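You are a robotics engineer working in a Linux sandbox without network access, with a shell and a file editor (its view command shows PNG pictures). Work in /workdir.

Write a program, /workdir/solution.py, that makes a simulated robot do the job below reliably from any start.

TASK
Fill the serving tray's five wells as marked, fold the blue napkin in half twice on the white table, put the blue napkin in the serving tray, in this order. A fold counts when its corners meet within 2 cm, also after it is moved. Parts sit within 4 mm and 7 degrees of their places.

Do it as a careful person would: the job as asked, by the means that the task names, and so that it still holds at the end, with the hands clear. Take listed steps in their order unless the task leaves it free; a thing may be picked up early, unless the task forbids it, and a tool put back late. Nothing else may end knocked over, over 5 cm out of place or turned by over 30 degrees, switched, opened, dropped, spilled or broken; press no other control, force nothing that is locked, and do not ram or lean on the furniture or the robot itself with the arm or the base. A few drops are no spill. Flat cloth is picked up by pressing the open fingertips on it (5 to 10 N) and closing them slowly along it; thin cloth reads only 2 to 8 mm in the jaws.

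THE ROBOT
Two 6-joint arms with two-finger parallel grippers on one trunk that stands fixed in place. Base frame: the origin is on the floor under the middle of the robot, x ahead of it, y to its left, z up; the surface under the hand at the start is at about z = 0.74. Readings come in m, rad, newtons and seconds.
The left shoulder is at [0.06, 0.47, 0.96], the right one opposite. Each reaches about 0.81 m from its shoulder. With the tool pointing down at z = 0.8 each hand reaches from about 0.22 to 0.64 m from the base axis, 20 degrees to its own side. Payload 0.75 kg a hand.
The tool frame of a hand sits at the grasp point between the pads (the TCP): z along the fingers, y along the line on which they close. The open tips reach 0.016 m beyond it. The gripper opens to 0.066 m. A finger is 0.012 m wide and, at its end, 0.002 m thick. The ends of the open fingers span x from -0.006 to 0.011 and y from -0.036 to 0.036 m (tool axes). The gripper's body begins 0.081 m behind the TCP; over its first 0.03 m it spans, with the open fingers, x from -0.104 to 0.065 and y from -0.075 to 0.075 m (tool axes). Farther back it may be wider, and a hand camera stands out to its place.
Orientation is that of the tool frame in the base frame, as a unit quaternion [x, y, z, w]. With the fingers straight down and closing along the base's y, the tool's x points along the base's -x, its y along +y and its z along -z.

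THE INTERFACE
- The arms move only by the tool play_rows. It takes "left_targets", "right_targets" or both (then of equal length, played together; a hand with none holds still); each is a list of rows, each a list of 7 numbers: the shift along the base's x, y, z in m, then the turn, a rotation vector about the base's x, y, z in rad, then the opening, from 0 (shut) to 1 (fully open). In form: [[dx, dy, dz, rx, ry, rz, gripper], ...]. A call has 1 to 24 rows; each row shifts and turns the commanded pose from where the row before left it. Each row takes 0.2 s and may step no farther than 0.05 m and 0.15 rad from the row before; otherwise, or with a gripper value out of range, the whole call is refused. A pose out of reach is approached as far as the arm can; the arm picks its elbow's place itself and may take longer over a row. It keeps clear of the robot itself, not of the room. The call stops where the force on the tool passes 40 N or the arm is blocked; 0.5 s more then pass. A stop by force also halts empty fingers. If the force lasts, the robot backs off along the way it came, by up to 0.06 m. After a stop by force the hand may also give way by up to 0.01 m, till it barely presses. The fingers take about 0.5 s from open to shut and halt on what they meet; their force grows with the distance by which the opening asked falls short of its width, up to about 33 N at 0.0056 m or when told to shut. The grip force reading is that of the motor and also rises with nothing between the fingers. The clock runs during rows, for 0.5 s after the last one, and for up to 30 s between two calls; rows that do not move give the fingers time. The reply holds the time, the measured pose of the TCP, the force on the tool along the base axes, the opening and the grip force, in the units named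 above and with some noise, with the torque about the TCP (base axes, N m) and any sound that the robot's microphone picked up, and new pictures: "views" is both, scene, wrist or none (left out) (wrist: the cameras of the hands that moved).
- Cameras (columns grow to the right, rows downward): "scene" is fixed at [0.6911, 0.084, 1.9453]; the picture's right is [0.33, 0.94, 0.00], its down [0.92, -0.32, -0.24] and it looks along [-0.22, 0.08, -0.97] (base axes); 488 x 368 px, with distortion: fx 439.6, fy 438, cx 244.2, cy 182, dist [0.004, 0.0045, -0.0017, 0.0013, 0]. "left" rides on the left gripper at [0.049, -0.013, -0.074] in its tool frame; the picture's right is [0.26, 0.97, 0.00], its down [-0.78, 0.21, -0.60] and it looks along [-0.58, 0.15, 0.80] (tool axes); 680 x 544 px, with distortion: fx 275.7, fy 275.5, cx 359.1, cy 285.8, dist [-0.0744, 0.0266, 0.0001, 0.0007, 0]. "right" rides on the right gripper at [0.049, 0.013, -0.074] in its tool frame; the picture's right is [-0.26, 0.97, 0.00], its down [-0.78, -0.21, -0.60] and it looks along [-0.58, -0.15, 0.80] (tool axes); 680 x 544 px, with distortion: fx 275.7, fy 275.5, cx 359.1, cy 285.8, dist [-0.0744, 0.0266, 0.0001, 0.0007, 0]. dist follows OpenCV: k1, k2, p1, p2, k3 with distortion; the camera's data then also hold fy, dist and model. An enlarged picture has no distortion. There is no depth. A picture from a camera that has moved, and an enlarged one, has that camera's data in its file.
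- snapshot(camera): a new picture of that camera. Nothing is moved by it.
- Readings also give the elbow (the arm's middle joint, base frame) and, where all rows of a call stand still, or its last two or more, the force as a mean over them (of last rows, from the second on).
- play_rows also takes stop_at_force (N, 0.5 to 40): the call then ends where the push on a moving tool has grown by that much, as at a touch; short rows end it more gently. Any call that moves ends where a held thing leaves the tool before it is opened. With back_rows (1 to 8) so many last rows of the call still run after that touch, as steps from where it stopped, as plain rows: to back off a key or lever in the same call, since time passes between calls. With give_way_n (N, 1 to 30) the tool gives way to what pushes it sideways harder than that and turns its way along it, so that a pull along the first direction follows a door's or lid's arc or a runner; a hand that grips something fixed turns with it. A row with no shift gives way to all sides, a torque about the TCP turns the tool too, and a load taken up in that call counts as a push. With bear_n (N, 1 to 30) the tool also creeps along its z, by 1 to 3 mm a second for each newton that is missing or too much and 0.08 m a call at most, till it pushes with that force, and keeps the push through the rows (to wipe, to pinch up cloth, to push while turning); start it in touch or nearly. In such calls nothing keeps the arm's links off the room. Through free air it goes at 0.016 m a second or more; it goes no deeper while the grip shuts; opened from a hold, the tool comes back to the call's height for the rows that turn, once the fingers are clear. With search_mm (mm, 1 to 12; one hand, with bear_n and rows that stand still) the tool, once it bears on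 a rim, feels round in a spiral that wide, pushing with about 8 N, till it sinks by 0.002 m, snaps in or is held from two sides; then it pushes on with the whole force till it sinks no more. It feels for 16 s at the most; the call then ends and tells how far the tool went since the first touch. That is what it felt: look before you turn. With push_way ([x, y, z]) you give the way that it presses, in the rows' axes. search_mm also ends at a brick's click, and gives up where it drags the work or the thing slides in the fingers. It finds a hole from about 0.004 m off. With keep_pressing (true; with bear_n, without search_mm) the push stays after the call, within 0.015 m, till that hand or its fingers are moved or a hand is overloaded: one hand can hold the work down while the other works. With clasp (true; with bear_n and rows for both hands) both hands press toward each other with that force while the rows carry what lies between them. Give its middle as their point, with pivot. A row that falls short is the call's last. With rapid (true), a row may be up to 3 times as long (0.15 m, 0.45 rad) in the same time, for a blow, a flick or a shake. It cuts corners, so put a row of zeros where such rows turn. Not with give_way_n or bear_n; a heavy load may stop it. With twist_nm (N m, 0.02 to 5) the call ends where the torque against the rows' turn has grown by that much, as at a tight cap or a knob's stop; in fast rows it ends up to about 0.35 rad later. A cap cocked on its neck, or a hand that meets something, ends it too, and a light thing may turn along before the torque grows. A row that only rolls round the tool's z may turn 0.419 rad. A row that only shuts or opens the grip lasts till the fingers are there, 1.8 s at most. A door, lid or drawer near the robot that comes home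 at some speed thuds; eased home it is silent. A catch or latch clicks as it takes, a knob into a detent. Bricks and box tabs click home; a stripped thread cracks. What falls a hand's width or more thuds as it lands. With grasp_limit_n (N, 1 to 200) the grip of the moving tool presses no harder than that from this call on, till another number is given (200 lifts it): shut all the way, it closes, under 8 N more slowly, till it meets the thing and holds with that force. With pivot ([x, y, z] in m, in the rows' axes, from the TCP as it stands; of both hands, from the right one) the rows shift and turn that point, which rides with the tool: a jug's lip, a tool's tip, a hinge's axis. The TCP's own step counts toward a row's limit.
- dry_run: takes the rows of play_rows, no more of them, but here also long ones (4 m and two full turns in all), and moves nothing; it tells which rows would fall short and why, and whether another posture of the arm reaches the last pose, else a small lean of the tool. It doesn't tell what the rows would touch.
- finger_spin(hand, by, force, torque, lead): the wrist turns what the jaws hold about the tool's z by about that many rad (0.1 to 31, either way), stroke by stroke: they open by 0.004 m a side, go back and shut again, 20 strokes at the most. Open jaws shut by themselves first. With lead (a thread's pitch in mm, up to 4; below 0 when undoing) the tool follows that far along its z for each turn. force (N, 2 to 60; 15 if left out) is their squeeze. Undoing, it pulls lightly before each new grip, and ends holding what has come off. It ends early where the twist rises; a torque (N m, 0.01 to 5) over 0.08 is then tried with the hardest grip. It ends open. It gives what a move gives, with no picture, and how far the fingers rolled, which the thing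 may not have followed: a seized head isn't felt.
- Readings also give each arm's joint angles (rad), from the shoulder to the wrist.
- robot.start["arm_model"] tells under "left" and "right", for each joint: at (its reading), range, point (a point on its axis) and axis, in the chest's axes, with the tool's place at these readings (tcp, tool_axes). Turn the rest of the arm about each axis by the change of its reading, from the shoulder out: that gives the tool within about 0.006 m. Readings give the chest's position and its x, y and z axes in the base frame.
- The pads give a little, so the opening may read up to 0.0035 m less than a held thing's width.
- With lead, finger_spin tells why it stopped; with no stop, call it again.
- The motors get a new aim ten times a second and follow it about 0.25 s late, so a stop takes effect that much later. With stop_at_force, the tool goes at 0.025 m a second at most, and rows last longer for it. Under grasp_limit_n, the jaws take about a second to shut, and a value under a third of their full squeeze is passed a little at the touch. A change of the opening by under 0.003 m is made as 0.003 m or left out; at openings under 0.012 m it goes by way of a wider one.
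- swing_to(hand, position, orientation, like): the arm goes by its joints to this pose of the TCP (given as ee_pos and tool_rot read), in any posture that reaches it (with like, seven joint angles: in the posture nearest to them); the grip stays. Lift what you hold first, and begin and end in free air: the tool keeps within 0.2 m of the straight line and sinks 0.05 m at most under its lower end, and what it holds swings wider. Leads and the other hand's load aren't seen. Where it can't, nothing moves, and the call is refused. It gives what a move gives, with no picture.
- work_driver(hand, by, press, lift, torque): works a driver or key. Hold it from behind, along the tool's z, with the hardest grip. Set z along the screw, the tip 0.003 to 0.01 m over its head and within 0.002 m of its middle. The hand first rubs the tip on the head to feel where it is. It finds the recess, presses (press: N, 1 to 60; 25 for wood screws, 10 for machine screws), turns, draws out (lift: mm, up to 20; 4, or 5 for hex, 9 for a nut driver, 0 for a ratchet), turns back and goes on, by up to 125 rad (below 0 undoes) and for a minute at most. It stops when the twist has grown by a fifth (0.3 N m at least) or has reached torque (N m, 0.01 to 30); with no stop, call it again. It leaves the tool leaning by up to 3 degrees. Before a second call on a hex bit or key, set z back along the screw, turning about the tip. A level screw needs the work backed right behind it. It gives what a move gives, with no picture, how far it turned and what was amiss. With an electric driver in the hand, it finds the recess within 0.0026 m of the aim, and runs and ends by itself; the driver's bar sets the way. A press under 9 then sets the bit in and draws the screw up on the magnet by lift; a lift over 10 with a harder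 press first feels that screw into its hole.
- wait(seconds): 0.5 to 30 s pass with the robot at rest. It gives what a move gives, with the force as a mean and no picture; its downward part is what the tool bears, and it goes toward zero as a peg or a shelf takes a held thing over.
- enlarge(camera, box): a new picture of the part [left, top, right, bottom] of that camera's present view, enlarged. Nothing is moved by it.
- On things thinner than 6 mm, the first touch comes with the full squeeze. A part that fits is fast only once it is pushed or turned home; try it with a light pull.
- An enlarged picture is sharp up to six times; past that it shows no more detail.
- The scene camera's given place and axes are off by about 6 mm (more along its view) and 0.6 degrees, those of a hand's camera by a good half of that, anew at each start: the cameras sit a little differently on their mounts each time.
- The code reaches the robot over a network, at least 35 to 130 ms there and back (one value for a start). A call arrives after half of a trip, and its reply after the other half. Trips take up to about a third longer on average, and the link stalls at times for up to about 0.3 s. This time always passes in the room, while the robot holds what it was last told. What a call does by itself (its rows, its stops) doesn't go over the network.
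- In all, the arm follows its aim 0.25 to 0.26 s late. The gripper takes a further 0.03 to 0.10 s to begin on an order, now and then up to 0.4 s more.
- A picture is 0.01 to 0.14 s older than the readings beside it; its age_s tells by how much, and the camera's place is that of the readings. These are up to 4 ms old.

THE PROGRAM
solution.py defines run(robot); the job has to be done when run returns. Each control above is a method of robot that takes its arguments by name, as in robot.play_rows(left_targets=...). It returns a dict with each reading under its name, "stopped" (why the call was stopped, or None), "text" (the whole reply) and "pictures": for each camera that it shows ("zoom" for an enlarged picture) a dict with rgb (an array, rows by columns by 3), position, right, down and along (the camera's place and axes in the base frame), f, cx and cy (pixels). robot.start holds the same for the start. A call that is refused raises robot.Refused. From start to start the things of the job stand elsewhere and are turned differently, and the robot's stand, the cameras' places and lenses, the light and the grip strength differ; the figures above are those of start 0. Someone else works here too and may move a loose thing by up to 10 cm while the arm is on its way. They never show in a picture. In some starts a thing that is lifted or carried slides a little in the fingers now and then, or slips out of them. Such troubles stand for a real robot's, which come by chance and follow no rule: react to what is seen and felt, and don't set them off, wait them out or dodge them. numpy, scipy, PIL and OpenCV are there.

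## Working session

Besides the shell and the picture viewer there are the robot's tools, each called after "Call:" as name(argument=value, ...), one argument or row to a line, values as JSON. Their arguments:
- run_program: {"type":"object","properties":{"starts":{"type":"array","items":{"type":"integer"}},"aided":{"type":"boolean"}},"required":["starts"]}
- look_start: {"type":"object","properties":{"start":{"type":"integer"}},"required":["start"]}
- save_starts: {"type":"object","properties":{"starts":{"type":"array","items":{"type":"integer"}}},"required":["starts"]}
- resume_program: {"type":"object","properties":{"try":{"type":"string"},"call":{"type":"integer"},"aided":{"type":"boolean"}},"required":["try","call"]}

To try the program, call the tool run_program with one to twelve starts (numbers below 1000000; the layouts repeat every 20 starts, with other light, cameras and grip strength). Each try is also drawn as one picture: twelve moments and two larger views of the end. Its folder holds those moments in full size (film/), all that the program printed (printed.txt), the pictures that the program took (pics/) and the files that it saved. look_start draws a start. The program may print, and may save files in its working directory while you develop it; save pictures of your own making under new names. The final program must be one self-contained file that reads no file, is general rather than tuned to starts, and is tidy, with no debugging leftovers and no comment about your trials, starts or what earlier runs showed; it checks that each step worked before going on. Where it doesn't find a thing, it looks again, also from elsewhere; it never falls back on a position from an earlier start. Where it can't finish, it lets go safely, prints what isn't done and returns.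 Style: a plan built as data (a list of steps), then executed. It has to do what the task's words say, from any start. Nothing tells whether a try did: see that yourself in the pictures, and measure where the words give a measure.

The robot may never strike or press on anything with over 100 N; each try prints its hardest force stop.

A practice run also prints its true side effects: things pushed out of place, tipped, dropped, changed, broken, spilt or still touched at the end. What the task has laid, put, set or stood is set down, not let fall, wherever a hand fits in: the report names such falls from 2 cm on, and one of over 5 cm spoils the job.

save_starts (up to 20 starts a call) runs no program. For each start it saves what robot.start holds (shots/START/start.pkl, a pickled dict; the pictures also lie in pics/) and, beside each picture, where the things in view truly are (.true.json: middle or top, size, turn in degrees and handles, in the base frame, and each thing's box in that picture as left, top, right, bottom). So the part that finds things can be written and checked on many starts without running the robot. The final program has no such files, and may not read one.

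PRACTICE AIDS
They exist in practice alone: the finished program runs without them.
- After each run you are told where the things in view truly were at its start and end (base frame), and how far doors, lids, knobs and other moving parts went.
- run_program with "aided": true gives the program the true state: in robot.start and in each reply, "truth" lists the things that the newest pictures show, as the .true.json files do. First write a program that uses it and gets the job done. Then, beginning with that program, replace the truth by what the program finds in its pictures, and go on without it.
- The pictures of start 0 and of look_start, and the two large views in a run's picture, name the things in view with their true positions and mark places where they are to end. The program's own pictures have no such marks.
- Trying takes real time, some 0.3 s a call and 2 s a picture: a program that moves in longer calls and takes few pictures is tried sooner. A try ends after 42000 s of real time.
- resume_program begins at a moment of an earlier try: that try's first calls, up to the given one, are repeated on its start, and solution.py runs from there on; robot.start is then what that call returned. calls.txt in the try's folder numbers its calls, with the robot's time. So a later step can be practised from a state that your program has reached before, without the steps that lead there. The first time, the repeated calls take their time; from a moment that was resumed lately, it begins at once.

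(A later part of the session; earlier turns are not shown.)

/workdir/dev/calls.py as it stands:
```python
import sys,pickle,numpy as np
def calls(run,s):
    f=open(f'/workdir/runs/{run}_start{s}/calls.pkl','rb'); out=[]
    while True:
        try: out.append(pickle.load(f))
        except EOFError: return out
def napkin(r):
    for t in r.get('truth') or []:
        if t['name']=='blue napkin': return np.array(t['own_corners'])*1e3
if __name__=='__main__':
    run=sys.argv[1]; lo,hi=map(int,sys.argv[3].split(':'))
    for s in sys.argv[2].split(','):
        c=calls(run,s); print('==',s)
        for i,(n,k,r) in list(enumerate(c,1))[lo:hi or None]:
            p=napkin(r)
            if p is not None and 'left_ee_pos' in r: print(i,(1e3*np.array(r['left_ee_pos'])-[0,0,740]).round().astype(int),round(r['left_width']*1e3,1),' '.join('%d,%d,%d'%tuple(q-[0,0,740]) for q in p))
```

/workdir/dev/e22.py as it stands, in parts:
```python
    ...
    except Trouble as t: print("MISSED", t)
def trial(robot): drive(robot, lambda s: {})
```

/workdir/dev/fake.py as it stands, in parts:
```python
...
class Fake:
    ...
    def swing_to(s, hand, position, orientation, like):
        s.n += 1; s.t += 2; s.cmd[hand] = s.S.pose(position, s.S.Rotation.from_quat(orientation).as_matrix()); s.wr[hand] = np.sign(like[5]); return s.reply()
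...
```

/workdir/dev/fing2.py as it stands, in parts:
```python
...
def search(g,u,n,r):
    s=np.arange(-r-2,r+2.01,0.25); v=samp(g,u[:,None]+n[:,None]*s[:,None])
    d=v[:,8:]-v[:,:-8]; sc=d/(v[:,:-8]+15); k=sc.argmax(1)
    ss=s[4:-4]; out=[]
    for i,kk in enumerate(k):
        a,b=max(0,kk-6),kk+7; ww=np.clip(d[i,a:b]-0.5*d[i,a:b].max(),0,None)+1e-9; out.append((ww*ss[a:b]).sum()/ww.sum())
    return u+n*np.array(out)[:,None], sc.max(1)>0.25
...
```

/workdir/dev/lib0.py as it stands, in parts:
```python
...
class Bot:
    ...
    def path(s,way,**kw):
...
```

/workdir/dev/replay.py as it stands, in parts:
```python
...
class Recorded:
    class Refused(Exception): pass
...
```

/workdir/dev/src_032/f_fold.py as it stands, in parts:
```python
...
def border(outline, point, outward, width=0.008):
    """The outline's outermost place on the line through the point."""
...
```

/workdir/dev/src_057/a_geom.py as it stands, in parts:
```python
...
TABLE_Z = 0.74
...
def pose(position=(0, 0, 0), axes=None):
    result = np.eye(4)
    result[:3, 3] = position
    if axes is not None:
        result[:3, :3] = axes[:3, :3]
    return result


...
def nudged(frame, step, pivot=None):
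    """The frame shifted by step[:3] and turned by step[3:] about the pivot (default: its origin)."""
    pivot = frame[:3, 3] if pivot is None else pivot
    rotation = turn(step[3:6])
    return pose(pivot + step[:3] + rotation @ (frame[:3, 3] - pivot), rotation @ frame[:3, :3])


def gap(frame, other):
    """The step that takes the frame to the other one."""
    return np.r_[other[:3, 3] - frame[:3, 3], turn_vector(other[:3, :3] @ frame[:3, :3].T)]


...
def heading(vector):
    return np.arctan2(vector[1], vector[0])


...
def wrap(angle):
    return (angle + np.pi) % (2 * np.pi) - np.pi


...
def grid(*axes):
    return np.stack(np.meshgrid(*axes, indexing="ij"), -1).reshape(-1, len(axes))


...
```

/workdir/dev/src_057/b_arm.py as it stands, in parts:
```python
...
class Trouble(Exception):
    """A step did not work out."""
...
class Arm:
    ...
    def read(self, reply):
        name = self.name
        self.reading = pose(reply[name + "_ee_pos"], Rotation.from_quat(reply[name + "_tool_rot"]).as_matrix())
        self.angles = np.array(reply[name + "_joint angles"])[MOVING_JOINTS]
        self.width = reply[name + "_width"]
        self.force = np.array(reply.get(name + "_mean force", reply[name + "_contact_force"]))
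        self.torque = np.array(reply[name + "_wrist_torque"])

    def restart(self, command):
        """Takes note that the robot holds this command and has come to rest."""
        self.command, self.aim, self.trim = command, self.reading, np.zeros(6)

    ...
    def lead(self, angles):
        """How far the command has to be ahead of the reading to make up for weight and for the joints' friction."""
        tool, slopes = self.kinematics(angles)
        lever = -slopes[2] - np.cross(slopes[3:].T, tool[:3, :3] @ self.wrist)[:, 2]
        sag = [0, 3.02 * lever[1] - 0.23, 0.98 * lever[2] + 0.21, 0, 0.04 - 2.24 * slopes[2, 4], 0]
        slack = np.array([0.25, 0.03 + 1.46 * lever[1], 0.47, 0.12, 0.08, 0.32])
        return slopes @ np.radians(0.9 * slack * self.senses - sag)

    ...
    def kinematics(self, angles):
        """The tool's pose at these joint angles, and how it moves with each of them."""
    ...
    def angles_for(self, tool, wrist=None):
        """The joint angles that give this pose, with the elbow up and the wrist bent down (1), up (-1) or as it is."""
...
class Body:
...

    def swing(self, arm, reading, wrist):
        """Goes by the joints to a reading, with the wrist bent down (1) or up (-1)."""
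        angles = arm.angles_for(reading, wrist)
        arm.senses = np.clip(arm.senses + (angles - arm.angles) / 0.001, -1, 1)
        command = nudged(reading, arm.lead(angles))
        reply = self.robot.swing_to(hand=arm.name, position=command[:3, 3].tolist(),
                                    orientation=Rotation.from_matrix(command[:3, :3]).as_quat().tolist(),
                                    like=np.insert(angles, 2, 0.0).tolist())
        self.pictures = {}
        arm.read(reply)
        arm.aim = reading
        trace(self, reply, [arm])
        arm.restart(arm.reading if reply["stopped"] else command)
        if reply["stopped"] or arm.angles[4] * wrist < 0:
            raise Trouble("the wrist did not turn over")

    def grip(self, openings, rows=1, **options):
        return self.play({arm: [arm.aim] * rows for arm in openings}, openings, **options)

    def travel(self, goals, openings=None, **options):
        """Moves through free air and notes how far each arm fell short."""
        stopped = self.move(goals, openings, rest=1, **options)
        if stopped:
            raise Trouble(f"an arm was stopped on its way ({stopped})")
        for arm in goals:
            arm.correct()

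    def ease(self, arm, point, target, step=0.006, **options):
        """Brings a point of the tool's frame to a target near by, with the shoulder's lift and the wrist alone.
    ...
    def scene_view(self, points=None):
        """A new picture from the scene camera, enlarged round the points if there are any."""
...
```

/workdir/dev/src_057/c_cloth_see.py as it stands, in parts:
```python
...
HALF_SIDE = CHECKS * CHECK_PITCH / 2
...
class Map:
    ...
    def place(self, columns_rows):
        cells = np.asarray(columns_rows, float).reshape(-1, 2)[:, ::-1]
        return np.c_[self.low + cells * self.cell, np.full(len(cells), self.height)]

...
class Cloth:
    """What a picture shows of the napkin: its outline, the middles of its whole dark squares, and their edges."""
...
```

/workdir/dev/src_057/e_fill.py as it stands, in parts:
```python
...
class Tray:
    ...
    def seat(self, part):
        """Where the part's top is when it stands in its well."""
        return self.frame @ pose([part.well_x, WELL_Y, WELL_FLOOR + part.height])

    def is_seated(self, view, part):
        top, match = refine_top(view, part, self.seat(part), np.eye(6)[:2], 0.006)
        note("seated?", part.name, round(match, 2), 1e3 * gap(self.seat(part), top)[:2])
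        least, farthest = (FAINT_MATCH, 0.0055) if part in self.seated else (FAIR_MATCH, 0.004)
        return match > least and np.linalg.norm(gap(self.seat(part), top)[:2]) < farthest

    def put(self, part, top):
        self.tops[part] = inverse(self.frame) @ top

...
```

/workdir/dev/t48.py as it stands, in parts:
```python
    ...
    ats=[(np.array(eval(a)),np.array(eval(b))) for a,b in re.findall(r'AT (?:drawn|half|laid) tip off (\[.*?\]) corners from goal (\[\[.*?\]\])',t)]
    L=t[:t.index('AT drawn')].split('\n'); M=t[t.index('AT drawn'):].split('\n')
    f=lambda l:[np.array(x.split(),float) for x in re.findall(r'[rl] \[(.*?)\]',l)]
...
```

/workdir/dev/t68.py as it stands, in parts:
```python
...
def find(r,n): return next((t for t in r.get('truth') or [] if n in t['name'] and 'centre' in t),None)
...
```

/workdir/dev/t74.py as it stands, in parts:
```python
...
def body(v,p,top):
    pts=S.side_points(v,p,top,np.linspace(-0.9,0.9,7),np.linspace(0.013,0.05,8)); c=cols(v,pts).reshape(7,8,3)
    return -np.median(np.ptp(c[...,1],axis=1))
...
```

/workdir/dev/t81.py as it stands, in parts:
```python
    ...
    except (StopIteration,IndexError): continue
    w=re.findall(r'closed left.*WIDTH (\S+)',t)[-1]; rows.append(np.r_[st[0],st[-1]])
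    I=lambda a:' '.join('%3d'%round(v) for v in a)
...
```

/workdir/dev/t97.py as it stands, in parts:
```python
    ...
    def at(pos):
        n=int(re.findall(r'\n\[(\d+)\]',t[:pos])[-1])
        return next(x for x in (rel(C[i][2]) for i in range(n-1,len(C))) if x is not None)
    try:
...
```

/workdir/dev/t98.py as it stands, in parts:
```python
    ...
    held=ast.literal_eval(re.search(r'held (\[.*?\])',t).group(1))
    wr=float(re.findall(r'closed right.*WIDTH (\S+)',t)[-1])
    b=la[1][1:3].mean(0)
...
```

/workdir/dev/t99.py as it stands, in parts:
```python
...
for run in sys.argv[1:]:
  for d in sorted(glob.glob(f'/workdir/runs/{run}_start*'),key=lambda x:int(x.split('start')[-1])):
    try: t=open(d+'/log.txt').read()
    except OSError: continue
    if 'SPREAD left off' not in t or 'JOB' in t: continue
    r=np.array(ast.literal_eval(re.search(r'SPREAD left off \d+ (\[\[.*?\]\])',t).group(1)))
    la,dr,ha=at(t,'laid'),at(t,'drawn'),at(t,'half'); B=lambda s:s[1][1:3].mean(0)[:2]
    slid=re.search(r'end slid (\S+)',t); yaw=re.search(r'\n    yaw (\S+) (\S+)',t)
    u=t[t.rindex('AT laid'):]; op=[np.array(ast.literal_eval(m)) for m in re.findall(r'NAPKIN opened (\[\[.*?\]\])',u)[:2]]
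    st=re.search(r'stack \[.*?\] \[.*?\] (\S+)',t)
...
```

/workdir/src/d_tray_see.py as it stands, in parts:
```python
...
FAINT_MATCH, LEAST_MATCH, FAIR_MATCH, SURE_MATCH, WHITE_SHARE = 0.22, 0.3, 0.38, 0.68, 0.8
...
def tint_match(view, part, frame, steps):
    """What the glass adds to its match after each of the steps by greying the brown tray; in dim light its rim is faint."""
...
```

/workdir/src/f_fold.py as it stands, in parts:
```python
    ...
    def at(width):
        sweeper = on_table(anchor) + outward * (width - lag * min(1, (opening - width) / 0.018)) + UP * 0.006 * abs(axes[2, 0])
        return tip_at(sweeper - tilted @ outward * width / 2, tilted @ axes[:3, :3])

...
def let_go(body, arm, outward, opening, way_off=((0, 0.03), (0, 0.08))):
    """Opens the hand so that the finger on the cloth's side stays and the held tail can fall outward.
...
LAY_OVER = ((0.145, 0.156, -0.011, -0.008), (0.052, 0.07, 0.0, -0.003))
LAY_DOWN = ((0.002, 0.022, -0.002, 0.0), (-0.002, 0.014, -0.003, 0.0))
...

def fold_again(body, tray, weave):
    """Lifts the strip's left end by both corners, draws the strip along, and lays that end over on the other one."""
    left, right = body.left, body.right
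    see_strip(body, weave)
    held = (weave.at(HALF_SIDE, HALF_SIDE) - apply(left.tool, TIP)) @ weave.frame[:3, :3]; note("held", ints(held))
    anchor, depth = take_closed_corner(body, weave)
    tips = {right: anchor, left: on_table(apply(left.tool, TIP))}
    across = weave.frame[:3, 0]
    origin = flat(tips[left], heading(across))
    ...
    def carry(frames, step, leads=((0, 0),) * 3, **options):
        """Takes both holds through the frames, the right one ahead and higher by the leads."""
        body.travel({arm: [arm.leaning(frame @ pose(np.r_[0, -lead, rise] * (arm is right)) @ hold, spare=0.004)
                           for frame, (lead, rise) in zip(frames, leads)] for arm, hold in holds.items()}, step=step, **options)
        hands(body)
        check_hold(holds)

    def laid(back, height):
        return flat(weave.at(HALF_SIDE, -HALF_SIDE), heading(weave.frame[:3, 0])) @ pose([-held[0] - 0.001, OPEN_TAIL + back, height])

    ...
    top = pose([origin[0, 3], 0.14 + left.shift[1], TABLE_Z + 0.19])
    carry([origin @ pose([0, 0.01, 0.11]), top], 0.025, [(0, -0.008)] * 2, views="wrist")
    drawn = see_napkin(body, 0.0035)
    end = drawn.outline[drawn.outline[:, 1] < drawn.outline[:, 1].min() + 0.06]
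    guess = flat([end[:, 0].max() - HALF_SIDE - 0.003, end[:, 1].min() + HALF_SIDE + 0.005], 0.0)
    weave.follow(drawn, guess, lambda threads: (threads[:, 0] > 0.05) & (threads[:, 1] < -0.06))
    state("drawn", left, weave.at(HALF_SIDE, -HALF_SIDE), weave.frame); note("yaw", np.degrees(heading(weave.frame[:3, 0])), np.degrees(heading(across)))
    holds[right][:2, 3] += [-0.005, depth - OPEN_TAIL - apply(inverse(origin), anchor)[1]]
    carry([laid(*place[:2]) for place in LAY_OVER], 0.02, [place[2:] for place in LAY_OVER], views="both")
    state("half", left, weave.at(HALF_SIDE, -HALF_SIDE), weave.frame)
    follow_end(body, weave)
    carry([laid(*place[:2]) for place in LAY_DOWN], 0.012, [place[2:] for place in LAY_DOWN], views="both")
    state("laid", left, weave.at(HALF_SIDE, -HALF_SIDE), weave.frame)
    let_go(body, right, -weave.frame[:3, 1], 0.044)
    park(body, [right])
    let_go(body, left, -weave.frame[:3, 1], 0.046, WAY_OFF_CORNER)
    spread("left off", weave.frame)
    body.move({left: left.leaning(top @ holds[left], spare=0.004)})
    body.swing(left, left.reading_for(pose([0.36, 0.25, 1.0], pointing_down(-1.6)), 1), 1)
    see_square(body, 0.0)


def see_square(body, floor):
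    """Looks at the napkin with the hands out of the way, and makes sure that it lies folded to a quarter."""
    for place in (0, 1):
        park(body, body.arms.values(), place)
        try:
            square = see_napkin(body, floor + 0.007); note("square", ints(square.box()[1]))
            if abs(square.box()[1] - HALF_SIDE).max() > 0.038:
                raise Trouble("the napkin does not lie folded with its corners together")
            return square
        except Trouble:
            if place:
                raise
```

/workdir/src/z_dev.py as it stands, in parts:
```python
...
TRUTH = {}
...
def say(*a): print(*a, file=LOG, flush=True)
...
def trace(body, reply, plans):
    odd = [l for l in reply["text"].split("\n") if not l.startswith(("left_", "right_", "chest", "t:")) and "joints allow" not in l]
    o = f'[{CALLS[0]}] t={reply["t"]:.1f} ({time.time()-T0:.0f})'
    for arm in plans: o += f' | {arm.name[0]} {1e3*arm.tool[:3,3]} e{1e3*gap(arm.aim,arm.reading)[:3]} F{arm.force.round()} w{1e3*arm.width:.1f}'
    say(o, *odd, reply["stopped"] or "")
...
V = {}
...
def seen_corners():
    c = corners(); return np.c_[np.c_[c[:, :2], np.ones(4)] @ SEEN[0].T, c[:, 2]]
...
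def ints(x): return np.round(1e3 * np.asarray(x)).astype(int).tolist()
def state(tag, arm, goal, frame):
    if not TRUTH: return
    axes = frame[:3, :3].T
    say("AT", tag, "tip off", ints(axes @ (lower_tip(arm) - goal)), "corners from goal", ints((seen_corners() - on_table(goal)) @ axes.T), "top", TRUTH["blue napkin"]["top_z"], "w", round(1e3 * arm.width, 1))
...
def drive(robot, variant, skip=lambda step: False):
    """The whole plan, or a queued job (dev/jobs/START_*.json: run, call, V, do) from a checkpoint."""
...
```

```bash
cd /workdir; cat > dev/t101.py <<'E'
"""fold 2: motion of the centre and of the lower corners, call by call"""
import re,glob,sys,ast; sys.path.insert(0,'dev')
from calls import *
np.set_printoptions(precision=0,suppress=True,linewidth=220)
def nap(r):
    t=next((t for t in r.get('truth') or [] if t['name']=='blue napkin'),None)
    return t and (np.array(t['centre'])[:2]*1e3,np.array(t['own_corners'])[1:3,:2].mean(0)*1e3,t)
rows=[]
for run in sys.argv[1:]:
  for d in sorted(glob.glob(f'/workdir/runs/{run}_start*'),key=lambda x:int(x.split('start')[-1])):
    try: t=open(d+'/log.txt').read()
    except OSError: continue
    if 'SPREAD left off' not in t or 'JOB' in t: continue
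    s=d.split('start')[-1]; C=calls(run,s)
    n=lambda pos:int(re.findall(r'\n\[(\d+)\]',t[:pos])[-1])
    h,l=n(t.rindex('AT half')),n(t.rindex('AT laid')); e=n(t.rindex('SPREAD left off'))
    S=[nap(C[i-1][2]) for i in (h,l,l+1,l+2,e)]
    if any(x is None for x in S): continue
    ang=[np.degrees(np.angle((x[1]-x[0])@[1,1j]))+45 for x in S]
    r=np.array(ast.literal_eval(re.search(r'SPREAD left off \d+ (\[\[.*?\]\])',t).group(1)))
    w=re.search(r'closed left.*WIDTH (\S+)',t[t.rindex('SPREAD left off'):]); v=re.search(r"'kind': '(\w+)'",t)
    end=re.search(r'SPREAD END (\d+ \[\[.*?\]\])',t); y0=float(re.search(r'\n    yaw (\S+)',t).group(1))
    rows.append(((v and v.group(1) or ''),ang[-1]-y0,f"{v and v.group(1) or ''} {run} {s:>3} yaw0 {y0:2.0f} turn "+' '.join('%3.0f'%(a-y0) for a in ang)+f" | b {S[1][1]-S[0][1]} {S[3][1]-S[1][1]} {S[4][1]-S[3][1]} | rest {r[0,0]} {r[0,1]} {r[3,0]} {r[3,1]} w {w and w.group(1)} END {end and end.group(1).split(' ')[0]}"))
for *_,l in sorted(rows): print(l)
E
python3 dev/t101.py 058 059
```

```text
 059 274 yaw0  4 turn  -5   1   1   1   2 | b [-0. -2.] [0. 0.] [0. 0.] | rest 9 -5 -1 -6 w 10.4 END 13
 058 239 yaw0  4 turn  -5   0   2   2   2 | b [-0. -4.] [1. 1.] [0. 0.] | rest 3 -3 -4 -3 w 10.1 END 8
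 058 232 yaw0  3 turn  -5   0   2   2   3 | b [-3. -5.] [1. 1.] [1. 0.] | rest 10 -1 -2 -3 w 10.5 END 16
 058 227 yaw0  4 turn  -5   1   1   1   3 | b [-2. -4.] [1. 1.] [1. 1.] | rest 7 -1 -4 -4 w 10.8 END 17
 059   4 yaw0  4 turn  -4   2   3   2   3 | b [-3. -3.] [1. 0.] [0. 0.] | rest 7 -4 -3 -6 w 10.4 END 12
 059 254 yaw0  4 turn  -5   2   3   3   3 | b [ 0. -2.] [0. 0.] [0. 0.] | rest 9 1 -3 -1 w 10.6 END 18
 059 267 yaw0  2 turn  -5  -0   2   2   4 | b [-0. -0.] [2. 1.] [1. 0.] | rest 7 -4 -2 -5 w 10.6 END 15
 059 227 yaw0  5 turn  -4   2   3   3   4 | b [-1. -4.] [2. 0.] [0. 0.] | rest 2 -4 -3 -5 w 10.8 END 8
 059 327 yaw0  4 turn  -3   4   4   4   6 | b [-6. -1.] [0. 0.] [2. 0.] | rest 11 -11 -1 -12 w 9.1 END 34
 059 307 yaw0  6 turn  -3   3   4   4   7 | b [ -4. -12.] [1. 0.] [2. 1.] | rest 13 -9 0 -11 w 10.0 END 18
 059 236 yaw0  6 turn  -4   5   7   7   9 | b [ 1. -2.] [3. 1.] [1. 1.] | rest 5 0 -3 -4 w 3.8 END 31
 058 229 yaw0  7 turn  -4   7   8   8   9 | b [2. 5.] [1. 1.] [1. 0.] | rest 3 -8 -6 -10 w 11.2 END 11
 059 247 yaw0  6 turn  -4   5   8   8   9 | b [ 3. -1.] [3. 2.] [1. 2.] | rest 6 1 -4 -2 w None END None
 058 238 yaw0  3 turn  -4   8   8   8   9 | b [-1.  6.] [0. 0.] [0. 0.] | rest 11 -9 -2 -9 w 9.9 END 18
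 058 231 yaw0  9 turn  -4   7   9   8  10 | b [4. 3.] [2. 1.] [0. 1.] | rest 4 -6 -5 -8 w 8.5 END 10
 059 287 yaw0  5 turn  -3   6   9   9  10 | b [2. 1.] [3. 2.] [1. 1.] | rest 2 -8 -9 -9 w 11.1 END 8
 058 234 yaw0  7 turn  -1   8   9   9  11 | b [-5. -0.] [2. 1.] [0. 2.] | rest 11 -4 -1 -6 w 10.7 END 10
 058 228 yaw0  9 turn  -3   8  11  11  12 | b [6. 3.] [0. 3.] [2. 1.] | rest -1 -14 -8 -13 w 11.1 END 9
 059 347 yaw0  5 turn  -4   6  11  11  13 | b [2. 2.] [4. 5.] [2. 1.] | rest 4 -10 -7 -12 w 10.8 END 12
 058 230 yaw0  5 turn  -4  10  11  11  14 | b [0. 4.] [1. 1.] [1. 4.] | rest 8 -4 -3 -8 w 10.8 END 12
 058 233 yaw0  8 turn  -1  12  13  12  14 | b [ 5. -0.] [ 0. -0.] [0. 0.] | rest 6 -24 -2 -24 w 3.2 END 11
 058 236 yaw0  8 turn  -2  10  13  12  15 | b [-2.  3.] [2. 4.] [2. 2.] | rest 10 -7 -1 -9 w 11.6 END 30
 059  81 yaw0  7 turn  -3  11  14  14  16 | b [-3.  8.] [2. 4.] [2. 0.] | rest 10 -13 0 -16 w 10.7 END 19
 058 235 yaw0  7 turn  -3  11  16  15  17 | b [4. 3.] [2. 5.] [1. 1.] | rest 3 -9 -9 -12 w 10.7 END 12
```

```bash
cd /workdir; cat src/c_cloth_see.py; cat dev/build.sh; cat dev/clean.py
```

```text
# ---------------------------------------------------------------- seeing the napkin

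CHECK_LOOK = (0.85, 0.52, 0.17, 0.25)
CHECK_PITCH, STRIPE, CHECKS = 0.0603, 0.0133, 6
HALF_SIDE = CHECKS * CHECK_PITCH / 2
WORK_AREA = ((0.16, -0.42), (0.86, 0.62))


class Map:
    """A picture redrawn as seen from straight above, on a level plane; rows run along x and columns along y."""

    def __init__(self, view, low, high, height, cell=0.001):
        self.low, self.cell, self.height = np.array(low[:2], float), cell, height
        axes = [np.arange(a, b, cell) for a, b in zip(low[:2], high[:2])]
        self.points = grid(*axes, [height]).reshape(len(axes[0]), len(axes[1]), 3)
        pixels = view.project(self.points)
        self.seen = view.sees(pixels, 0)
        self.rgb = view.colour(pixels, 0.5) * self.seen[..., None]
        bright = self.rgb[self.seen] if self.seen.any() else np.ones((1, 3))
        self.white = np.median(bright[bright.min(1) >= np.percentile(bright.min(1), 85)], 0)
        self.shade = self.rgb / np.maximum(self.white, 1)

    def place(self, columns_rows):
        cells = np.asarray(columns_rows, float).reshape(-1, 2)[:, ::-1]
        return np.c_[self.low + cells * self.cell, np.full(len(cells), self.height)]

    def cells(self, points):
        return ((np.asarray(points)[..., :2] - self.low) / self.cell)[..., ::-1]

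    def blueness(self):
        red, _, blue = np.moveaxis(self.shade, -1, 0)
        return (blue - red) / (blue + red + 0.1)


def check_edges(plan):
    """The outlines of the napkin's dark squares."""
    dark = plan.blueness() > 0.27
    red = cv2.GaussianBlur(plan.shade[..., 0], (0, 0), 0.8)
    slope = np.stack(np.gradient(cv2.GaussianBlur(red, (0, 0), 1.2))[::-1], -1)
    edges = Edges()
    for outline in cv2.findContours(dark.astype(np.uint8), cv2.RETR_LIST, cv2.CHAIN_APPROX_NONE)[0]:
        if cv2.contourArea(outline) * plan.cell ** 2 < 4e-4:
            continue
        cells = outline[::8, 0].astype(np.float32)
        outward = unit(sample(slope, cells))
        offsets = np.arange(-4, 4.1, 0.25)
        rise = np.maximum(np.gradient(sample(red, cells[:, None] + outward[:, None] * offsets[:, None]), axis=1), 0)
        weights = np.maximum(rise - 0.5 * rise.max(1, keepdims=True), 0) + 1e-9
        cells = cells + outward * ((weights * offsets).sum(1) / weights.sum(1))[:, None]
        across = np.c_[outward[:, ::-1], np.zeros(len(cells))]
        edges += Edges(plan.place(cells), np.cross(UP, across), [CHECK_LOOK] * len(cells))[rise.sum(1) > 0.2]
    return edges


def flat(point, yaw):
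    """A frame on the table."""
    return pose([point[0], point[1], TABLE_Z], turn(UP * yaw))


def on_table(points):
    return points * [1, 1, 0] + UP * TABLE_Z


def rigid_fit(points, places):
    """The level shift and turn that take the points closest to the places."""
    a, b = points - points.mean(0), places - places.mean(0)
    rotation = turn(UP * np.arctan2(np.cross(a, b)[:, 2].sum(), (a * b)[:, :2].sum()))
    return pose(places.mean(0) - rotation @ points.mean(0), rotation)


class Cloth:
    """What a picture shows of the napkin: its outline, the middles of its whole dark squares, and their edges."""

    def __init__(self, view, height, area):
        self.plan = plan = Map(view, *area, height)
        self.blue = blue = cv2.GaussianBlur(plan.blueness(), (0, 0), 1.0) * (plan.shade[..., 2] > 0.3)
        squares = cv2.morphologyEx((blue > 0.27).astype(np.uint8), cv2.MORPH_OPEN, np.ones((5, 5)))
        cloth = cv2.morphologyEx((blue > 0.045) * cv2.dilate(squares, np.ones((45, 45))), cv2.MORPH_CLOSE, np.ones((5, 5)))
        labels, count = ndimage.label(cv2.morphologyEx(cloth, cv2.MORPH_OPEN, np.ones((3, 3))))
        darks = ndimage.sum(blue > 0.27, labels, np.arange(count + 1))
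        if darks[1:].max(initial=0) * plan.cell ** 2 < 0.003:
            raise Trouble("the napkin is not in sight")
        mask = ndimage.binary_fill_holes(labels == 1 + darks[1:].argmax())
        self.outline = plan.place(cv2.findContours(mask.astype(np.uint8), cv2.RETR_EXTERNAL, cv2.CHAIN_APPROX_NONE)[0][0])
        self.share = mask.sum() * plan.cell ** 2 / (2 * HALF_SIDE) ** 2
        self.edges = check_edges(plan)
        red = cv2.GaussianBlur(plan.shade[..., 0], (0, 0), 0.8)
        dark = mask & (red < (np.median(red[mask & (blue > 0.27)]) + np.median(red[mask & (blue < 0.2)])) / 2)
        dark = cv2.morphologyEx(dark.astype(np.uint8), cv2.MORPH_OPEN, np.ones((7, 7)))
        _, _, stats, middles = cv2.connectedComponentsWithStats(dark)
        sizes = stats[:, cv2.CC_STAT_AREA] * (plan.cell / (CHECK_PITCH - STRIPE)) ** 2
        self.squares = plan.place(middles[(sizes > 0.8) & (sizes < 1.25)])

    def box(self):
        """The frame of the smallest rectangle round the outline, turned by 45 degrees at most, and its sides."""
        corners = cv2.boxPoints(cv2.minAreaRect(self.outline[:, :2].astype(np.float32)))
        frame = flat(corners.mean(0), wrap(4 * heading(corners[1] - corners[0])) / 4)
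        return frame, np.ptp(apply(inverse(frame), self.outline), axis=0)[:2]

    def border(self, point, outward, width=0.015):
        """The outline's outermost place on the line through the point."""
        offsets = self.outline - point
        reach = offsets[abs(offsets @ np.cross(UP, outward)) < width] @ outward
        if not len(reach):
            raise Trouble("the napkin's border is hidden")
        return point + outward * np.median(reach[reach > reach.max() - 0.006])

    def blueness_at(self, points):
        return sample(self.blue, self.plan.cells(points))

    def lightness_at(self, points):
        return sample(self.plan.shade, self.plan.cells(points)).min(-1)


class Weave:
    """The napkin's own shape, taken while it lies open: where its threads run, in a frame at its middle.

    Once it is folded, the frame is that of the layer which was last seen on top.
    """

    def __init__(self):
        self.frame, self.threads, self.squares, self.weights = np.eye(4), None, None, None

    def learn(self, cloth):
        frame, _ = cloth.box()
        if len(cloth.squares) < 30:
            raise Trouble("the napkin is not seen lying open")
        local = apply(inverse(frame), cloth.squares)[:, :2]
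        index = np.round((local - (local.min(0) + local.max(0)) / 2) / CHECK_PITCH - 0.5) + 0.5
        self.threads = np.c_[index * CHECK_PITCH, np.zeros(len(index))]
        for axis, way in enumerate(np.eye(3)[:2]):
            beyond = [cloth.squares[index[:, axis] * side > 2] + side * CHECK_PITCH / 2 * frame[:3, axis] for side in (-1, 1)]
            low, high = (np.median(cloth.blueness_at(points)) for points in beyond)
            self.threads += np.sign(low - high) * STRIPE / 2 * way
        self.frame = rigid_fit(self.threads, cloth.squares)
        self.squares = apply(inverse(self.frame), cloth.squares)
        nearness = self.nearness(self.threads)
        self.weights = np.linalg.solve(nearness + 0.01 * np.eye(len(nearness)), self.squares - self.threads)

    def nearness(self, threads):
        distances = np.linalg.norm(np.reshape(threads, (-1, 1, 3)) - self.threads, axis=2)
        return np.exp(-0.5 * (distances / 0.08) ** 2)

    def at(self, along, across):
        """Where the point lies that is that far from the middle, counted along the threads."""
        threads = np.stack(np.broadcast_arrays(along, across, 0.0), -1)
        return on_table(apply(self.frame, threads + (self.nearness(threads) @ self.weights).reshape(threads.shape)))

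    def follow(self, cloth, guess, uppermost):
        """Finds the frame of the part that is uppermost (a test on thread places), from a guess."""
        own = self.squares[uppermost(self.threads)]
        for reach in (0.029, 0.015, 0.006):
            distances = np.linalg.norm(apply(guess, own)[:, None] - cloth.squares, axis=2)
            matched = distances.min(1, initial=1) < reach
            if matched.sum() < max(2, len(own) / 2):
                raise Trouble("the napkin's top layer does not lie flat")
            guess = rigid_fit(own[matched], cloth.squares[distances.argmin(1)[matched]])
        self.frame = guess


def see_napkin(body, height):
    """The napkin in an enlarged scene picture, taken to lie at this height over the table."""
    outline = Cloth(body.scene_view(), TABLE_Z + height, WORK_AREA).outline[:, :2]
    middle, half = (outline.min(0) + outline.max(0)) / 2, np.maximum(np.ptp(outline, axis=0) / 2 + 0.04, 0.2)
    view = body.scene_view(grid(*np.transpose([middle - half, middle + half]), [TABLE_Z]))
    return Cloth(view, TABLE_Z + height, (middle - half - 0.05, middle + half + 0.05))
#!/bin/bash
cd /workdir; cat src/[a-y]_*.py src/z_dev.py "$@" > solution.py; python3 -m py_compile solution.py && python3 -c "
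import runpy; m=runpy.run_path('solution.py'); assert 'run' in m and 'trial' in m; print('built')"
"""Builds the clean solution.py from src/ without the development aids."""
import re, glob, sys, json, runpy
DEV = r'(?:note|say|trace|nap|state|spread|map_truth|keep)\(|hands\(body\)'
V = json.load(open("dev/V.json"))
out = []
for path in sorted(glob.glob("src/[a-y]_*.py")):
    for line in open(path).read().split("\n")[:-1]:
        text = line.strip()
        if re.match(rf'(?:for [^:]*: |if [^:]*: )?(?:{DEV})', text) or text.endswith("#D"): continue
        out.append(re.sub(rf'; (?:{DEV}).*$', '', line))
text = "\n".join(out) + "\n"
text = re.sub(r'V\["(\w+)"\]', lambda m: repr(V[m.group(1)]), text)
text = text.replace("except Trouble as t:", "except Trouble:")
target = sys.argv[1] if len(sys.argv) > 1 else "solution.py"
open(target, "w").write(text)
m = runpy.run_path(target); assert "run" in m
print("clean", len(out), "lines; longest", max(map(len, out)), "; left over:", re.findall(rf'\b(?:{DEV})', text))
```

```bash
cd /workdir; cp -r src dev/src_059; python3 - <<'E'
p='src/b_arm.py'; s=open(p).read()
old=s[s.index('    def swing(self, arm, reading, wrist):'):s.index('    def grip(self, openings')]
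new='''    def swing(self, arm, reading, wrist):
        """Goes by the joints to a reading, with the wrist bent down (1) or up (-1); by stages if it is refused at one go."""
        start, end = arm.angles, arm.angles_for(reading, wrist)
        try:
            if V.pop("stages", 0) and abs(start[3]) > 1.4: raise self.robot.Refused("test")  #D
            self.swing_joints(arm, end)
        except self.robot.Refused:
            for angles in np.linspace(start, end, 4)[1:]:
                self.swing_joints(arm, angles)
        if arm.angles[4] * wrist < 0:
            raise Trouble("the wrist did not turn over")

    def swing_joints(self, arm, angles):
        arm.senses = np.clip(arm.senses + (angles - arm.angles) / 0.001, -1, 1)
        reading = arm.kinematics(angles)[0]
        command = nudged(reading, arm.lead(angles))
        reply = self.robot.swing_to(hand=arm.name, position=command[:3, 3].tolist(),
                                    orientation=Rotation.from_matrix(command[:3, :3]).as_quat().tolist(),
                                    like=np.insert(angles, 2, 0.0).tolist())
        self.pictures = {}
        arm.read(reply)
        arm.aim = reading
        trace(self, reply, [arm])
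        arm.restart(arm.reading if reply["stopped"] else command)
        if reply["stopped"]:
            raise Trouble(f"an arm was stopped on its way ({reply['stopped']})")

'''
s=s.replace(old,new); open(p,'w').write(s)
p='src/e_fill.py'; s=open(p).read()
old=s[s.index('        least, farthest = (FAINT_MATCH'):s.index('    def put(self, part, top)')]
new='''        astray = np.linalg.norm(gap(self.seat(part), top)[:2])
        if part in self.seated:
            return match > FAINT_MATCH and astray < 0.0055
        return match + tint_match(view, part, top, np.zeros((1, 6)))[0] > FAIR_MATCH and astray < 0.004

'''
s=s.replace(old,new); open(p,'w').write(s)
E
sed -i 's/if V.pop("stages", 0) and abs(start\[3\]) > 1.4:/if start[4] < -0.6 and V.pop("stages", 0):/' src/b_arm.py
python3 - <<'E'
s=open('/workdir/src/f_fold.py').read()
f=s[s.index('def fold_again('):s.index('def see_square(')]
a=f.index('    carry([laid(*place[:2]) for place in LAY_OVER]'); b=f.index('    let_go(body, right, -weave')
f=f[:a]+'''    base = weave.frame.copy()
    for k, group in enumerate(V.get("path", [LAY_OVER, LAY_DOWN])):
        last = k == len(V.get("path", [0, 0])) - 1
        carry([laid(*place[:2]) for place in group], 0.012 if group[-1][1] < 0.05 else 0.02, [place[2:] for place in group], views="both")
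        state("laid" if last else "half" if k == 0 else "sub", left, weave.at(HALF_SIDE, -HALF_SIDE), weave.frame)
        look_corner(body, weave, base, V.get("follow", 0) and not last)
'''+f[b:]
open('/workdir/dev/e28.py','w').write('''
def look_corner(body, weave, base, follow):
    point, across, along = weave.at(HALF_SIDE, -HALF_SIDE), weave.frame[:3, 0], weave.frame[:3, 1]
    area = point[:2] - [0.24, 0.14], point[:2] + [0.06, 0.14]
    view = body.scene_view(grid(*np.transpose(area), [TABLE_Z]))
    with suppress(Trouble):
        cloth = Cloth(view, TABLE_Z + 0.002, area)
        ends = [cloth.border(point - k * across, -along, 0.008) for k in (0.02, 0.08)]
        side = cloth.border(point + 0.015 * along, across, 0.006)
        slid = np.array([(side - point) @ across, (ends[0] - point) @ along + 0.002, 0])
        say("CORNER seen", ints(slid[:2]), "true", TRUTH and ints(((seen_corners()[1:3].mean(0) - point) @ weave.frame[:3, :3])[:2]), "turn", round(np.degrees(wrap(heading(ends[0] - ends[1]) - heading(base[:3, 0])))))
        if follow and np.linalg.norm(slid) < 0.025:
            weave.frame = pose(weave.frame[:3, :3] @ slid) @ weave.frame
'''+f+'''
def trial(robot): drive(robot, lambda s: {})
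''')
E
dev/build.sh dev/e28.py; mkdir -p dev/jobs; ls runs/058_start235/ck_*; ls runs/059_start236/ck_* runs/059_start327/ck_*; grep -h STEP runs/059_start236/log.txt runs/059_start327/log.txt | grep "again"
```

```text
built
runs/058_start235/ck_0.pkl
runs/058_start235/ck_113.pkl
runs/058_start235/ck_124.pkl
runs/058_start235/ck_152.pkl
runs/058_start235/ck_168.pkl
runs/058_start235/ck_18.pkl
runs/058_start235/ck_5.pkl
runs/058_start235/ck_55.pkl
runs/058_start235/ck_69.pkl
runs/058_start235/ck_83.pkl
runs/058_start235/ck_94.pkl
runs/059_start236/ck_0.pkl
runs/059_start236/ck_107.pkl
runs/059_start236/ck_118.pkl
runs/059_start236/ck_137.pkl
runs/059_start236/ck_148.pkl
runs/059_start236/ck_17.pkl
runs/059_start236/ck_176.pkl
runs/059_start236/ck_216.pkl
runs/059_start236/ck_30.pkl
runs/059_start236/ck_5.pkl
runs/059_start236/ck_51.pkl
runs/059_start327/ck_0.pkl
runs/059_start327/ck_104.pkl
runs/059_start327/ck_132.pkl
runs/059_start327/ck_172.pkl
runs/059_start327/ck_181.pkl
runs/059_start327/ck_182.pkl
runs/059_start327/ck_19.pkl
runs/059_start327/ck_30.pkl
runs/059_start327/ck_44.pkl
runs/059_start327/ck_5.pkl
runs/059_start327/ck_56.pkl
runs/059_start327/ck_74.pkl
runs/059_start327/ck_93.pkl
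STEP fold the napkin in half again 148
STEP fold the napkin in half again 104
```

```bash
cd /workdir; cat > dev/jq.py <<'E'
"""queue lay-path jobs: jq.py RUN START CALL UNTIL name ..."""
import sys, json, time
P={
'B':[[(145,156,-11,-8),(52,70,0,-3)],[(27,46,-1,-1.5)],[(2,22,-2,0),(-2,14,-3,0)]],
'H':[[(145,156,-11,-8),(52,70,0,3)],[(27,46,-2,8)],[(2,22,-4,12),(-2,14,-5,14)]],
'S':[[(145,156,-11,-8),(52,70,-4,-3)],[(27,46,-8,-1.5)],[(2,22,-11,0),(-2,14,-12,0)]],
'T':[[(145,156,-11,-8),(90,122,-5,-5),(42,76,0,-3)],[(18,48,-1,-1.5)],[(2,24,-2,0),(-2,14,-3,0)]],
'L':[[(145,156,-11,-8),(62,62,0,-3)],[(32,34,-1,-1.5)],[(8,18,-2,0),(-2,14,-3,0)]],
}
try: exec(open('/workdir/dev/paths.py').read())
except OSError: pass
def variant(name):
    kind,*opts=name.split('+'); V={'kind':name,'path':[[[v/1e3 for v in p] for p in g] for g in P[kind]]}
    for o in opts: k,_,x=o.partition('='); V[k]=float(x) if x else 1
    return V
if __name__=='__main__':
    run,s,call,until=sys.argv[1:5]
    for name in sys.argv[5:]:
        json.dump({'run':run,'call':int(call),'V':variant(name),'until':int(until)},open(f'/workdir/dev/jobs/{s}_{time.time():.4f}.json','w')); time.sleep(0.002)
E
python3 dev/jq.py 059 327 104 9 B+stages H S T; ls dev/jobs
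```

```text
327_1798864553.2893.json
327_1798864553.2956.json
327_1798864553.2978.json
327_1798864553.2999.json
```

Call:
resume_program(
  try="059_start327",
  call=104,
  aided=true,
)

```text
start 327: the program ran to its end; ended at 254 s after 33 calls; force stops 0; side effects: none; picture: runs/060_start327/film.png
truly, at the start (base frame, m): serving tray middle [0.461, 0.385, 0.756], turned 177.0 degrees; juice glass middle [0.377, 0.399, 0.786], turned 177.0 degrees; green dip pot middle [0.427, 0.492, 0.769], turned 177.0 degrees; yellow butter pot middle [0.526, 0.487, 0.767], turned 177.0 degrees; white salt shaker middle [0.557, 0.39, 0.773], turned 177.0 degrees; black pepper shaker middle [0.472, 0.394, 0.773], turned 177.0 degrees; blue napkin middle [0.481, -0.078, 0.74], its own corners [[0.306, 0.119, 0.741], [0.288, -0.244, 0.741], [0.647, -0.268, 0.741], [0.665, 0.094, 0.741]], 100% lying open; white table top [0.57, 0.13, 0.74], turned -90.0 degrees; serving tray top [0.463, 0.426, 0.746], turned 177.0 degrees
truly, at the end (base frame, m): serving tray middle [0.461, 0.385, 0.756], turned 177.0 degrees; juice glass middle [0.567, 0.25, 0.798], turned 179.0 degrees; green dip pot middle [0.498, 0.254, 0.781], turned 139.0 degrees; yellow butter pot middle [0.434, 0.257, 0.779], turned 152.0 degrees; white salt shaker middle [0.38, 0.26, 0.785], turned 153.0 degrees; black pepper shaker middle [0.332, 0.264, 0.785], turned 153.0 degrees; blue napkin middle [0.446, -0.012, 0.744], its own corners [[0.563, -0.067, 0.741], [0.552, -0.055, 0.741], [0.553, -0.059, 0.741], [0.553, -0.07, 0.741]], 26% lying open; white table top [0.57, 0.13, 0.74], turned -90.0 degrees; serving tray top [0.463, 0.426, 0.746], turned 177.0 degrees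; yellow screw cap middle [0.33, -0.493, 0.757], turned 0.0 degrees; blue screw cap middle [0.33, -0.558, 0.757], turned 0.0 degrees; red screw cap middle [0.33, -0.428, 0.757], turned 0.0 degrees; green screw cap middle [0.33, -0.623, 0.757], turned 0.0 degrees; white dripper middle [0.405, -0.501, 0.76], turned 0.0 degrees; white dripper middle [0.405, -0.549, 0.76], turned 0.0 degrees; white dripper middle [0.405, -0.453, 0.76], turned 0.0 degrees
```

Call:
resume_program(
  try="059_start327",
  call=104,
  aided=true,
)

```text
start 327: the program ran to its end; ended at 252 s after 31 calls; force stops 0; side effects: none; picture: runs/061_start327/film.png
truly, at the start (base frame, m): serving tray middle [0.461, 0.385, 0.756], turned 177.0 degrees; juice glass middle [0.377, 0.399, 0.786], turned 177.0 degrees; green dip pot middle [0.427, 0.492, 0.769], turned 177.0 degrees; yellow butter pot middle [0.526, 0.487, 0.767], turned 177.0 degrees; white salt shaker middle [0.557, 0.39, 0.773], turned 177.0 degrees; black pepper shaker middle [0.472, 0.394, 0.773], turned 177.0 degrees; blue napkin middle [0.481, -0.078, 0.74], its own corners [[0.306, 0.119, 0.741], [0.288, -0.244, 0.741], [0.647, -0.268, 0.741], [0.665, 0.094, 0.741]], 100% lying open; white table top [0.57, 0.13, 0.74], turned -90.0 degrees; serving tray top [0.463, 0.426, 0.746], turned 177.0 degrees
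truly, at the end (base frame, m): serving tray middle [0.461, 0.385, 0.756], turned 177.0 degrees; juice glass middle [0.567, 0.25, 0.798], turned 179.0 degrees; green dip pot middle [0.498, 0.254, 0.781], turned 139.0 degrees; yellow butter pot middle [0.434, 0.257, 0.779], turned 152.0 degrees; white salt shaker middle [0.38, 0.26, 0.785], turned 153.0 degrees; black pepper shaker middle [0.332, 0.264, 0.785], turned 153.0 degrees; blue napkin middle [0.455, -0.007, 0.744], its own corners [[0.56, -0.079, 0.742], [0.554, -0.069, 0.741], [0.554, -0.073, 0.741], [0.55, -0.08, 0.741]], 26% lying open; white table top [0.57, 0.13, 0.74], turned -90.0 degrees; serving tray top [0.463, 0.426, 0.746], turned 177.0 degrees; yellow screw cap middle [0.33, -0.493, 0.757], turned 0.0 degrees; blue screw cap middle [0.33, -0.558, 0.757], turned 0.0 degrees; red screw cap middle [0.33, -0.428, 0.757], turned 0.0 degrees; green screw cap middle [0.33, -0.623, 0.757], turned 0.0 degrees; white dripper middle [0.405, -0.501, 0.76], turned 0.0 degrees; white dripper middle [0.405, -0.549, 0.76], turned 0.0 degrees; white dripper middle [0.405, -0.453, 0.76], turned 0.0 degrees
```

Call:
resume_program(
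  try="059_start327",
  call=104,
  aided=true,
)

```text
start 327: the program ran to its end; ended at 252 s after 31 calls; force stops 0; side effects: none; picture: runs/062_start327/film.png
truly, at the start (base frame, m): serving tray middle [0.461, 0.385, 0.756], turned 177.0 degrees; juice glass middle [0.377, 0.399, 0.786], turned 177.0 degrees; green dip pot middle [0.427, 0.492, 0.769], turned 177.0 degrees; yellow butter pot middle [0.526, 0.487, 0.767], turned 177.0 degrees; white salt shaker middle [0.557, 0.39, 0.773], turned 177.0 degrees; black pepper shaker middle [0.472, 0.394, 0.773], turned 177.0 degrees; blue napkin middle [0.481, -0.078, 0.74], its own corners [[0.306, 0.119, 0.741], [0.288, -0.244, 0.741], [0.647, -0.268, 0.741], [0.665, 0.094, 0.741]], 100% lying open; white table top [0.57, 0.13, 0.74], turned -90.0 degrees; serving tray top [0.463, 0.426, 0.746], turned 177.0 degrees
truly, at the end (base frame, m): serving tray middle [0.461, 0.385, 0.756], turned 177.0 degrees; juice glass middle [0.567, 0.25, 0.798], turned 179.0 degrees; green dip pot middle [0.498, 0.254, 0.781], turned 139.0 degrees; yellow butter pot middle [0.434, 0.257, 0.779], turned 152.0 degrees; white salt shaker middle [0.38, 0.26, 0.785], turned 153.0 degrees; black pepper shaker middle [0.332, 0.264, 0.785], turned 153.0 degrees; blue napkin middle [0.453, -0.005, 0.743], its own corners [[0.561, -0.078, 0.741], [0.553, -0.062, 0.741], [0.553, -0.066, 0.741], [0.551, -0.079, 0.741]], 27% lying open; white table top [0.57, 0.13, 0.74], turned -90.0 degrees; serving tray top [0.463, 0.426, 0.746], turned 177.0 degrees; yellow screw cap middle [0.33, -0.493, 0.757], turned 0.0 degrees; blue screw cap middle [0.33, -0.558, 0.757], turned 0.0 degrees; red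 screw cap middle [0.33, -0.428, 0.757], turned 0.0 degrees; green screw cap middle [0.33, -0.623, 0.757], turned 0.0 degrees; white dripper middle [0.405, -0.501, 0.76], turned 0.0 degrees; white dripper middle [0.405, -0.549, 0.76], turned 0.0 degrees; white dripper middle [0.405, -0.453, 0.76], turned 0.0 degrees
```

Call:
resume_program(
  try="059_start327",
  call=104,
  aided=true,
)

```text
start 327: the program ran to its end; ended at 252 s after 31 calls; force stops 0; side effects: none; picture: runs/063_start327/film.png
truly, at the start (base frame, m): serving tray middle [0.461, 0.385, 0.756], turned 177.0 degrees; juice glass middle [0.377, 0.399, 0.786], turned 177.0 degrees; green dip pot middle [0.427, 0.492, 0.769], turned 177.0 degrees; yellow butter pot middle [0.526, 0.487, 0.767], turned 177.0 degrees; white salt shaker middle [0.557, 0.39, 0.773], turned 177.0 degrees; black pepper shaker middle [0.472, 0.394, 0.773], turned 177.0 degrees; blue napkin middle [0.481, -0.078, 0.74], its own corners [[0.306, 0.119, 0.741], [0.288, -0.244, 0.741], [0.647, -0.268, 0.741], [0.665, 0.094, 0.741]], 100% lying open; white table top [0.57, 0.13, 0.74], turned -90.0 degrees; serving tray top [0.463, 0.426, 0.746], turned 177.0 degrees
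truly, at the end (base frame, m): serving tray middle [0.461, 0.385, 0.756], turned 177.0 degrees; juice glass middle [0.567, 0.25, 0.798], turned 179.0 degrees; green dip pot middle [0.498, 0.254, 0.781], turned 139.0 degrees; yellow butter pot middle [0.434, 0.257, 0.779], turned 152.0 degrees; white salt shaker middle [0.38, 0.26, 0.785], turned 153.0 degrees; black pepper shaker middle [0.332, 0.264, 0.785], turned 153.0 degrees; blue napkin middle [0.452, -0.014, 0.744], its own corners [[0.557, -0.096, 0.741], [0.547, -0.072, 0.741], [0.548, -0.076, 0.741], [0.544, -0.103, 0.741]], 27% lying open; white table top [0.57, 0.13, 0.74], turned -90.0 degrees; serving tray top [0.463, 0.426, 0.746], turned 177.0 degrees; yellow screw cap middle [0.33, -0.493, 0.757], turned 0.0 degrees; blue screw cap middle [0.33, -0.558, 0.757], turned 0.0 degrees; red screw cap middle [0.33, -0.428, 0.757], turned 0.0 degrees; green screw cap middle [0.33, -0.623, 0.757], turned 0.0 degrees; white dripper middle [0.405, -0.501, 0.76], turned 0.0 degrees; white dripper middle [0.405, -0.549, 0.76], turned 0.0 degrees; white dripper middle [0.405, -0.453, 0.76], turned 0.0 degrees
```

```bash
cd /workdir; ls -d runs/06*; cat > dev/jl.py <<'E'
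"""summary of job logs: jl.py DIR..."""
import sys,re,ast
for d in sys.argv[1:]:
    t=open(d+'/log.txt').read()
    print('==',d[5:],*re.findall(r"'kind': '(\S+)'",t)[:1],'yaw0',*re.findall(r'\n    yaw (\S{1,4})',t),'wr',*re.findall(r'closed right.*WIDTH (\S+)',t)[-1:])
    t=t[t.find('AT drawn'):]
    for l in t.split('\n'):
        m=re.match(r'AT (half|sub|laid) tip off (\[.*?\]) corners from goal (\[\[.*\]\])',l)
        if m: print('  ',m.group(1),'tip',m.group(2),end=' ')
        elif re.match(r'CORNER|SPREAD (left off|END)|TROUBLE|CRASH',l): print(l[:110])
        elif re.match(r'\s+(square|stack|closed left)',l): print(l[:90])
E
python3 dev/jl.py runs/06*
```

```text
runs/060_start327
runs/061_start327
runs/062_start327
runs/063_start327
== 060_start327 B+stages yaw0 5.25 wr 1.9
   half tip [-48, 89, 68] CORNER seen [-1, 1] true [-2, 2] turn 0
   sub tip [-47, 63, 46] CORNER seen [-1, 1] true [-1, 2] turn 0
   laid tip [-48, 33, 13] CORNER seen [-3, 5] true [-2, 9] turn 9
SPREAD left off 16 [[10, -11, 1], [0, 2, 1], [0, -2, 1], [-1, -13, 1]] at [561, -56] top 0.762 0.26
    square [188, 184]
== 061_start327 H yaw0 4.97 wr 2.7
   half tip [-47, 89, 68] CORNER seen [-2, 1] true [-2, 2] turn 0
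   sub tip [-47, 63, 46] CORNER seen [-2, 1] true [-2, 2] turn 0
   laid tip [-48, 34, 13] CORNER seen [0, 2] true [1, 4] turn 5
SPREAD left off 12 [[5, -9, 2], [0, 2, 1], [0, -2, 1], [-5, -9, 1]] at [562, -70] top 0.767 0.26
    square [188, 182]
== 062_start327 S yaw0 5.53 wr 1.9
   half tip [-47, 88, 68] CORNER seen [-1, 1] true [-1, 3] turn 0
   sub tip [-48, 64, 46] CORNER seen [-1, 1] true [-1, 3] turn 0
   laid tip [-47, 34, 14] CORNER seen [-2, 4] true [-2, 6] turn 2
SPREAD left off 18 [[7, -15, 1], [0, 2, 1], [0, -2, 1], [-4, -15, 1]] at [561, -63] top 0.761 0.27
    square [188, 184]
== 063_start327 T yaw0 4.59 wr 1.9
   half tip [-48, 78, 74] CORNER seen [-1, 1] true [-2, 2] turn -1
   sub tip [-46, 54, 49] CORNER seen [-1, 1] true [-1, 2] turn 1
   laid tip [-49, 34, 14] CORNER seen [-4, -2] true [-4, -1] turn 2
SPREAD left off 32 [[8, -23, 1], [0, 2, 1], [0, -2, 1], [-6, -29, 1]] at [556, -73] top 0.771 0.27
    square [188, 194]
```

```bash
cd /workdir; cat > dev/paths.py <<'E'
P.update({
'U':[[(145,150,-11,0),(56,66,0,9)],[(30,42,-1,8)],[(4,20,-4,4),(-2,14,-5,4)]],
'W':[[(145,148,-11,-2),(60,62,0,10)],[(33,38,-2,9)],[(6,19,-8,5),(-2,14,-10,4)]],
'X':[[(145,148,-11,-8),(60,62,-2,-1)],[(33,38,-5,0)],[(6,19,-10,2),(-2,14,-12,2)]],
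})
E
cat > dev/V.json <<'E'
{"nips": [[0.032,0.0],[0.033,0.0],[0.037,0.0],[0.042,0.0]]}
E
python3 dev/jq.py 059 327 104 10 U W X
```

```text
(no output)
```

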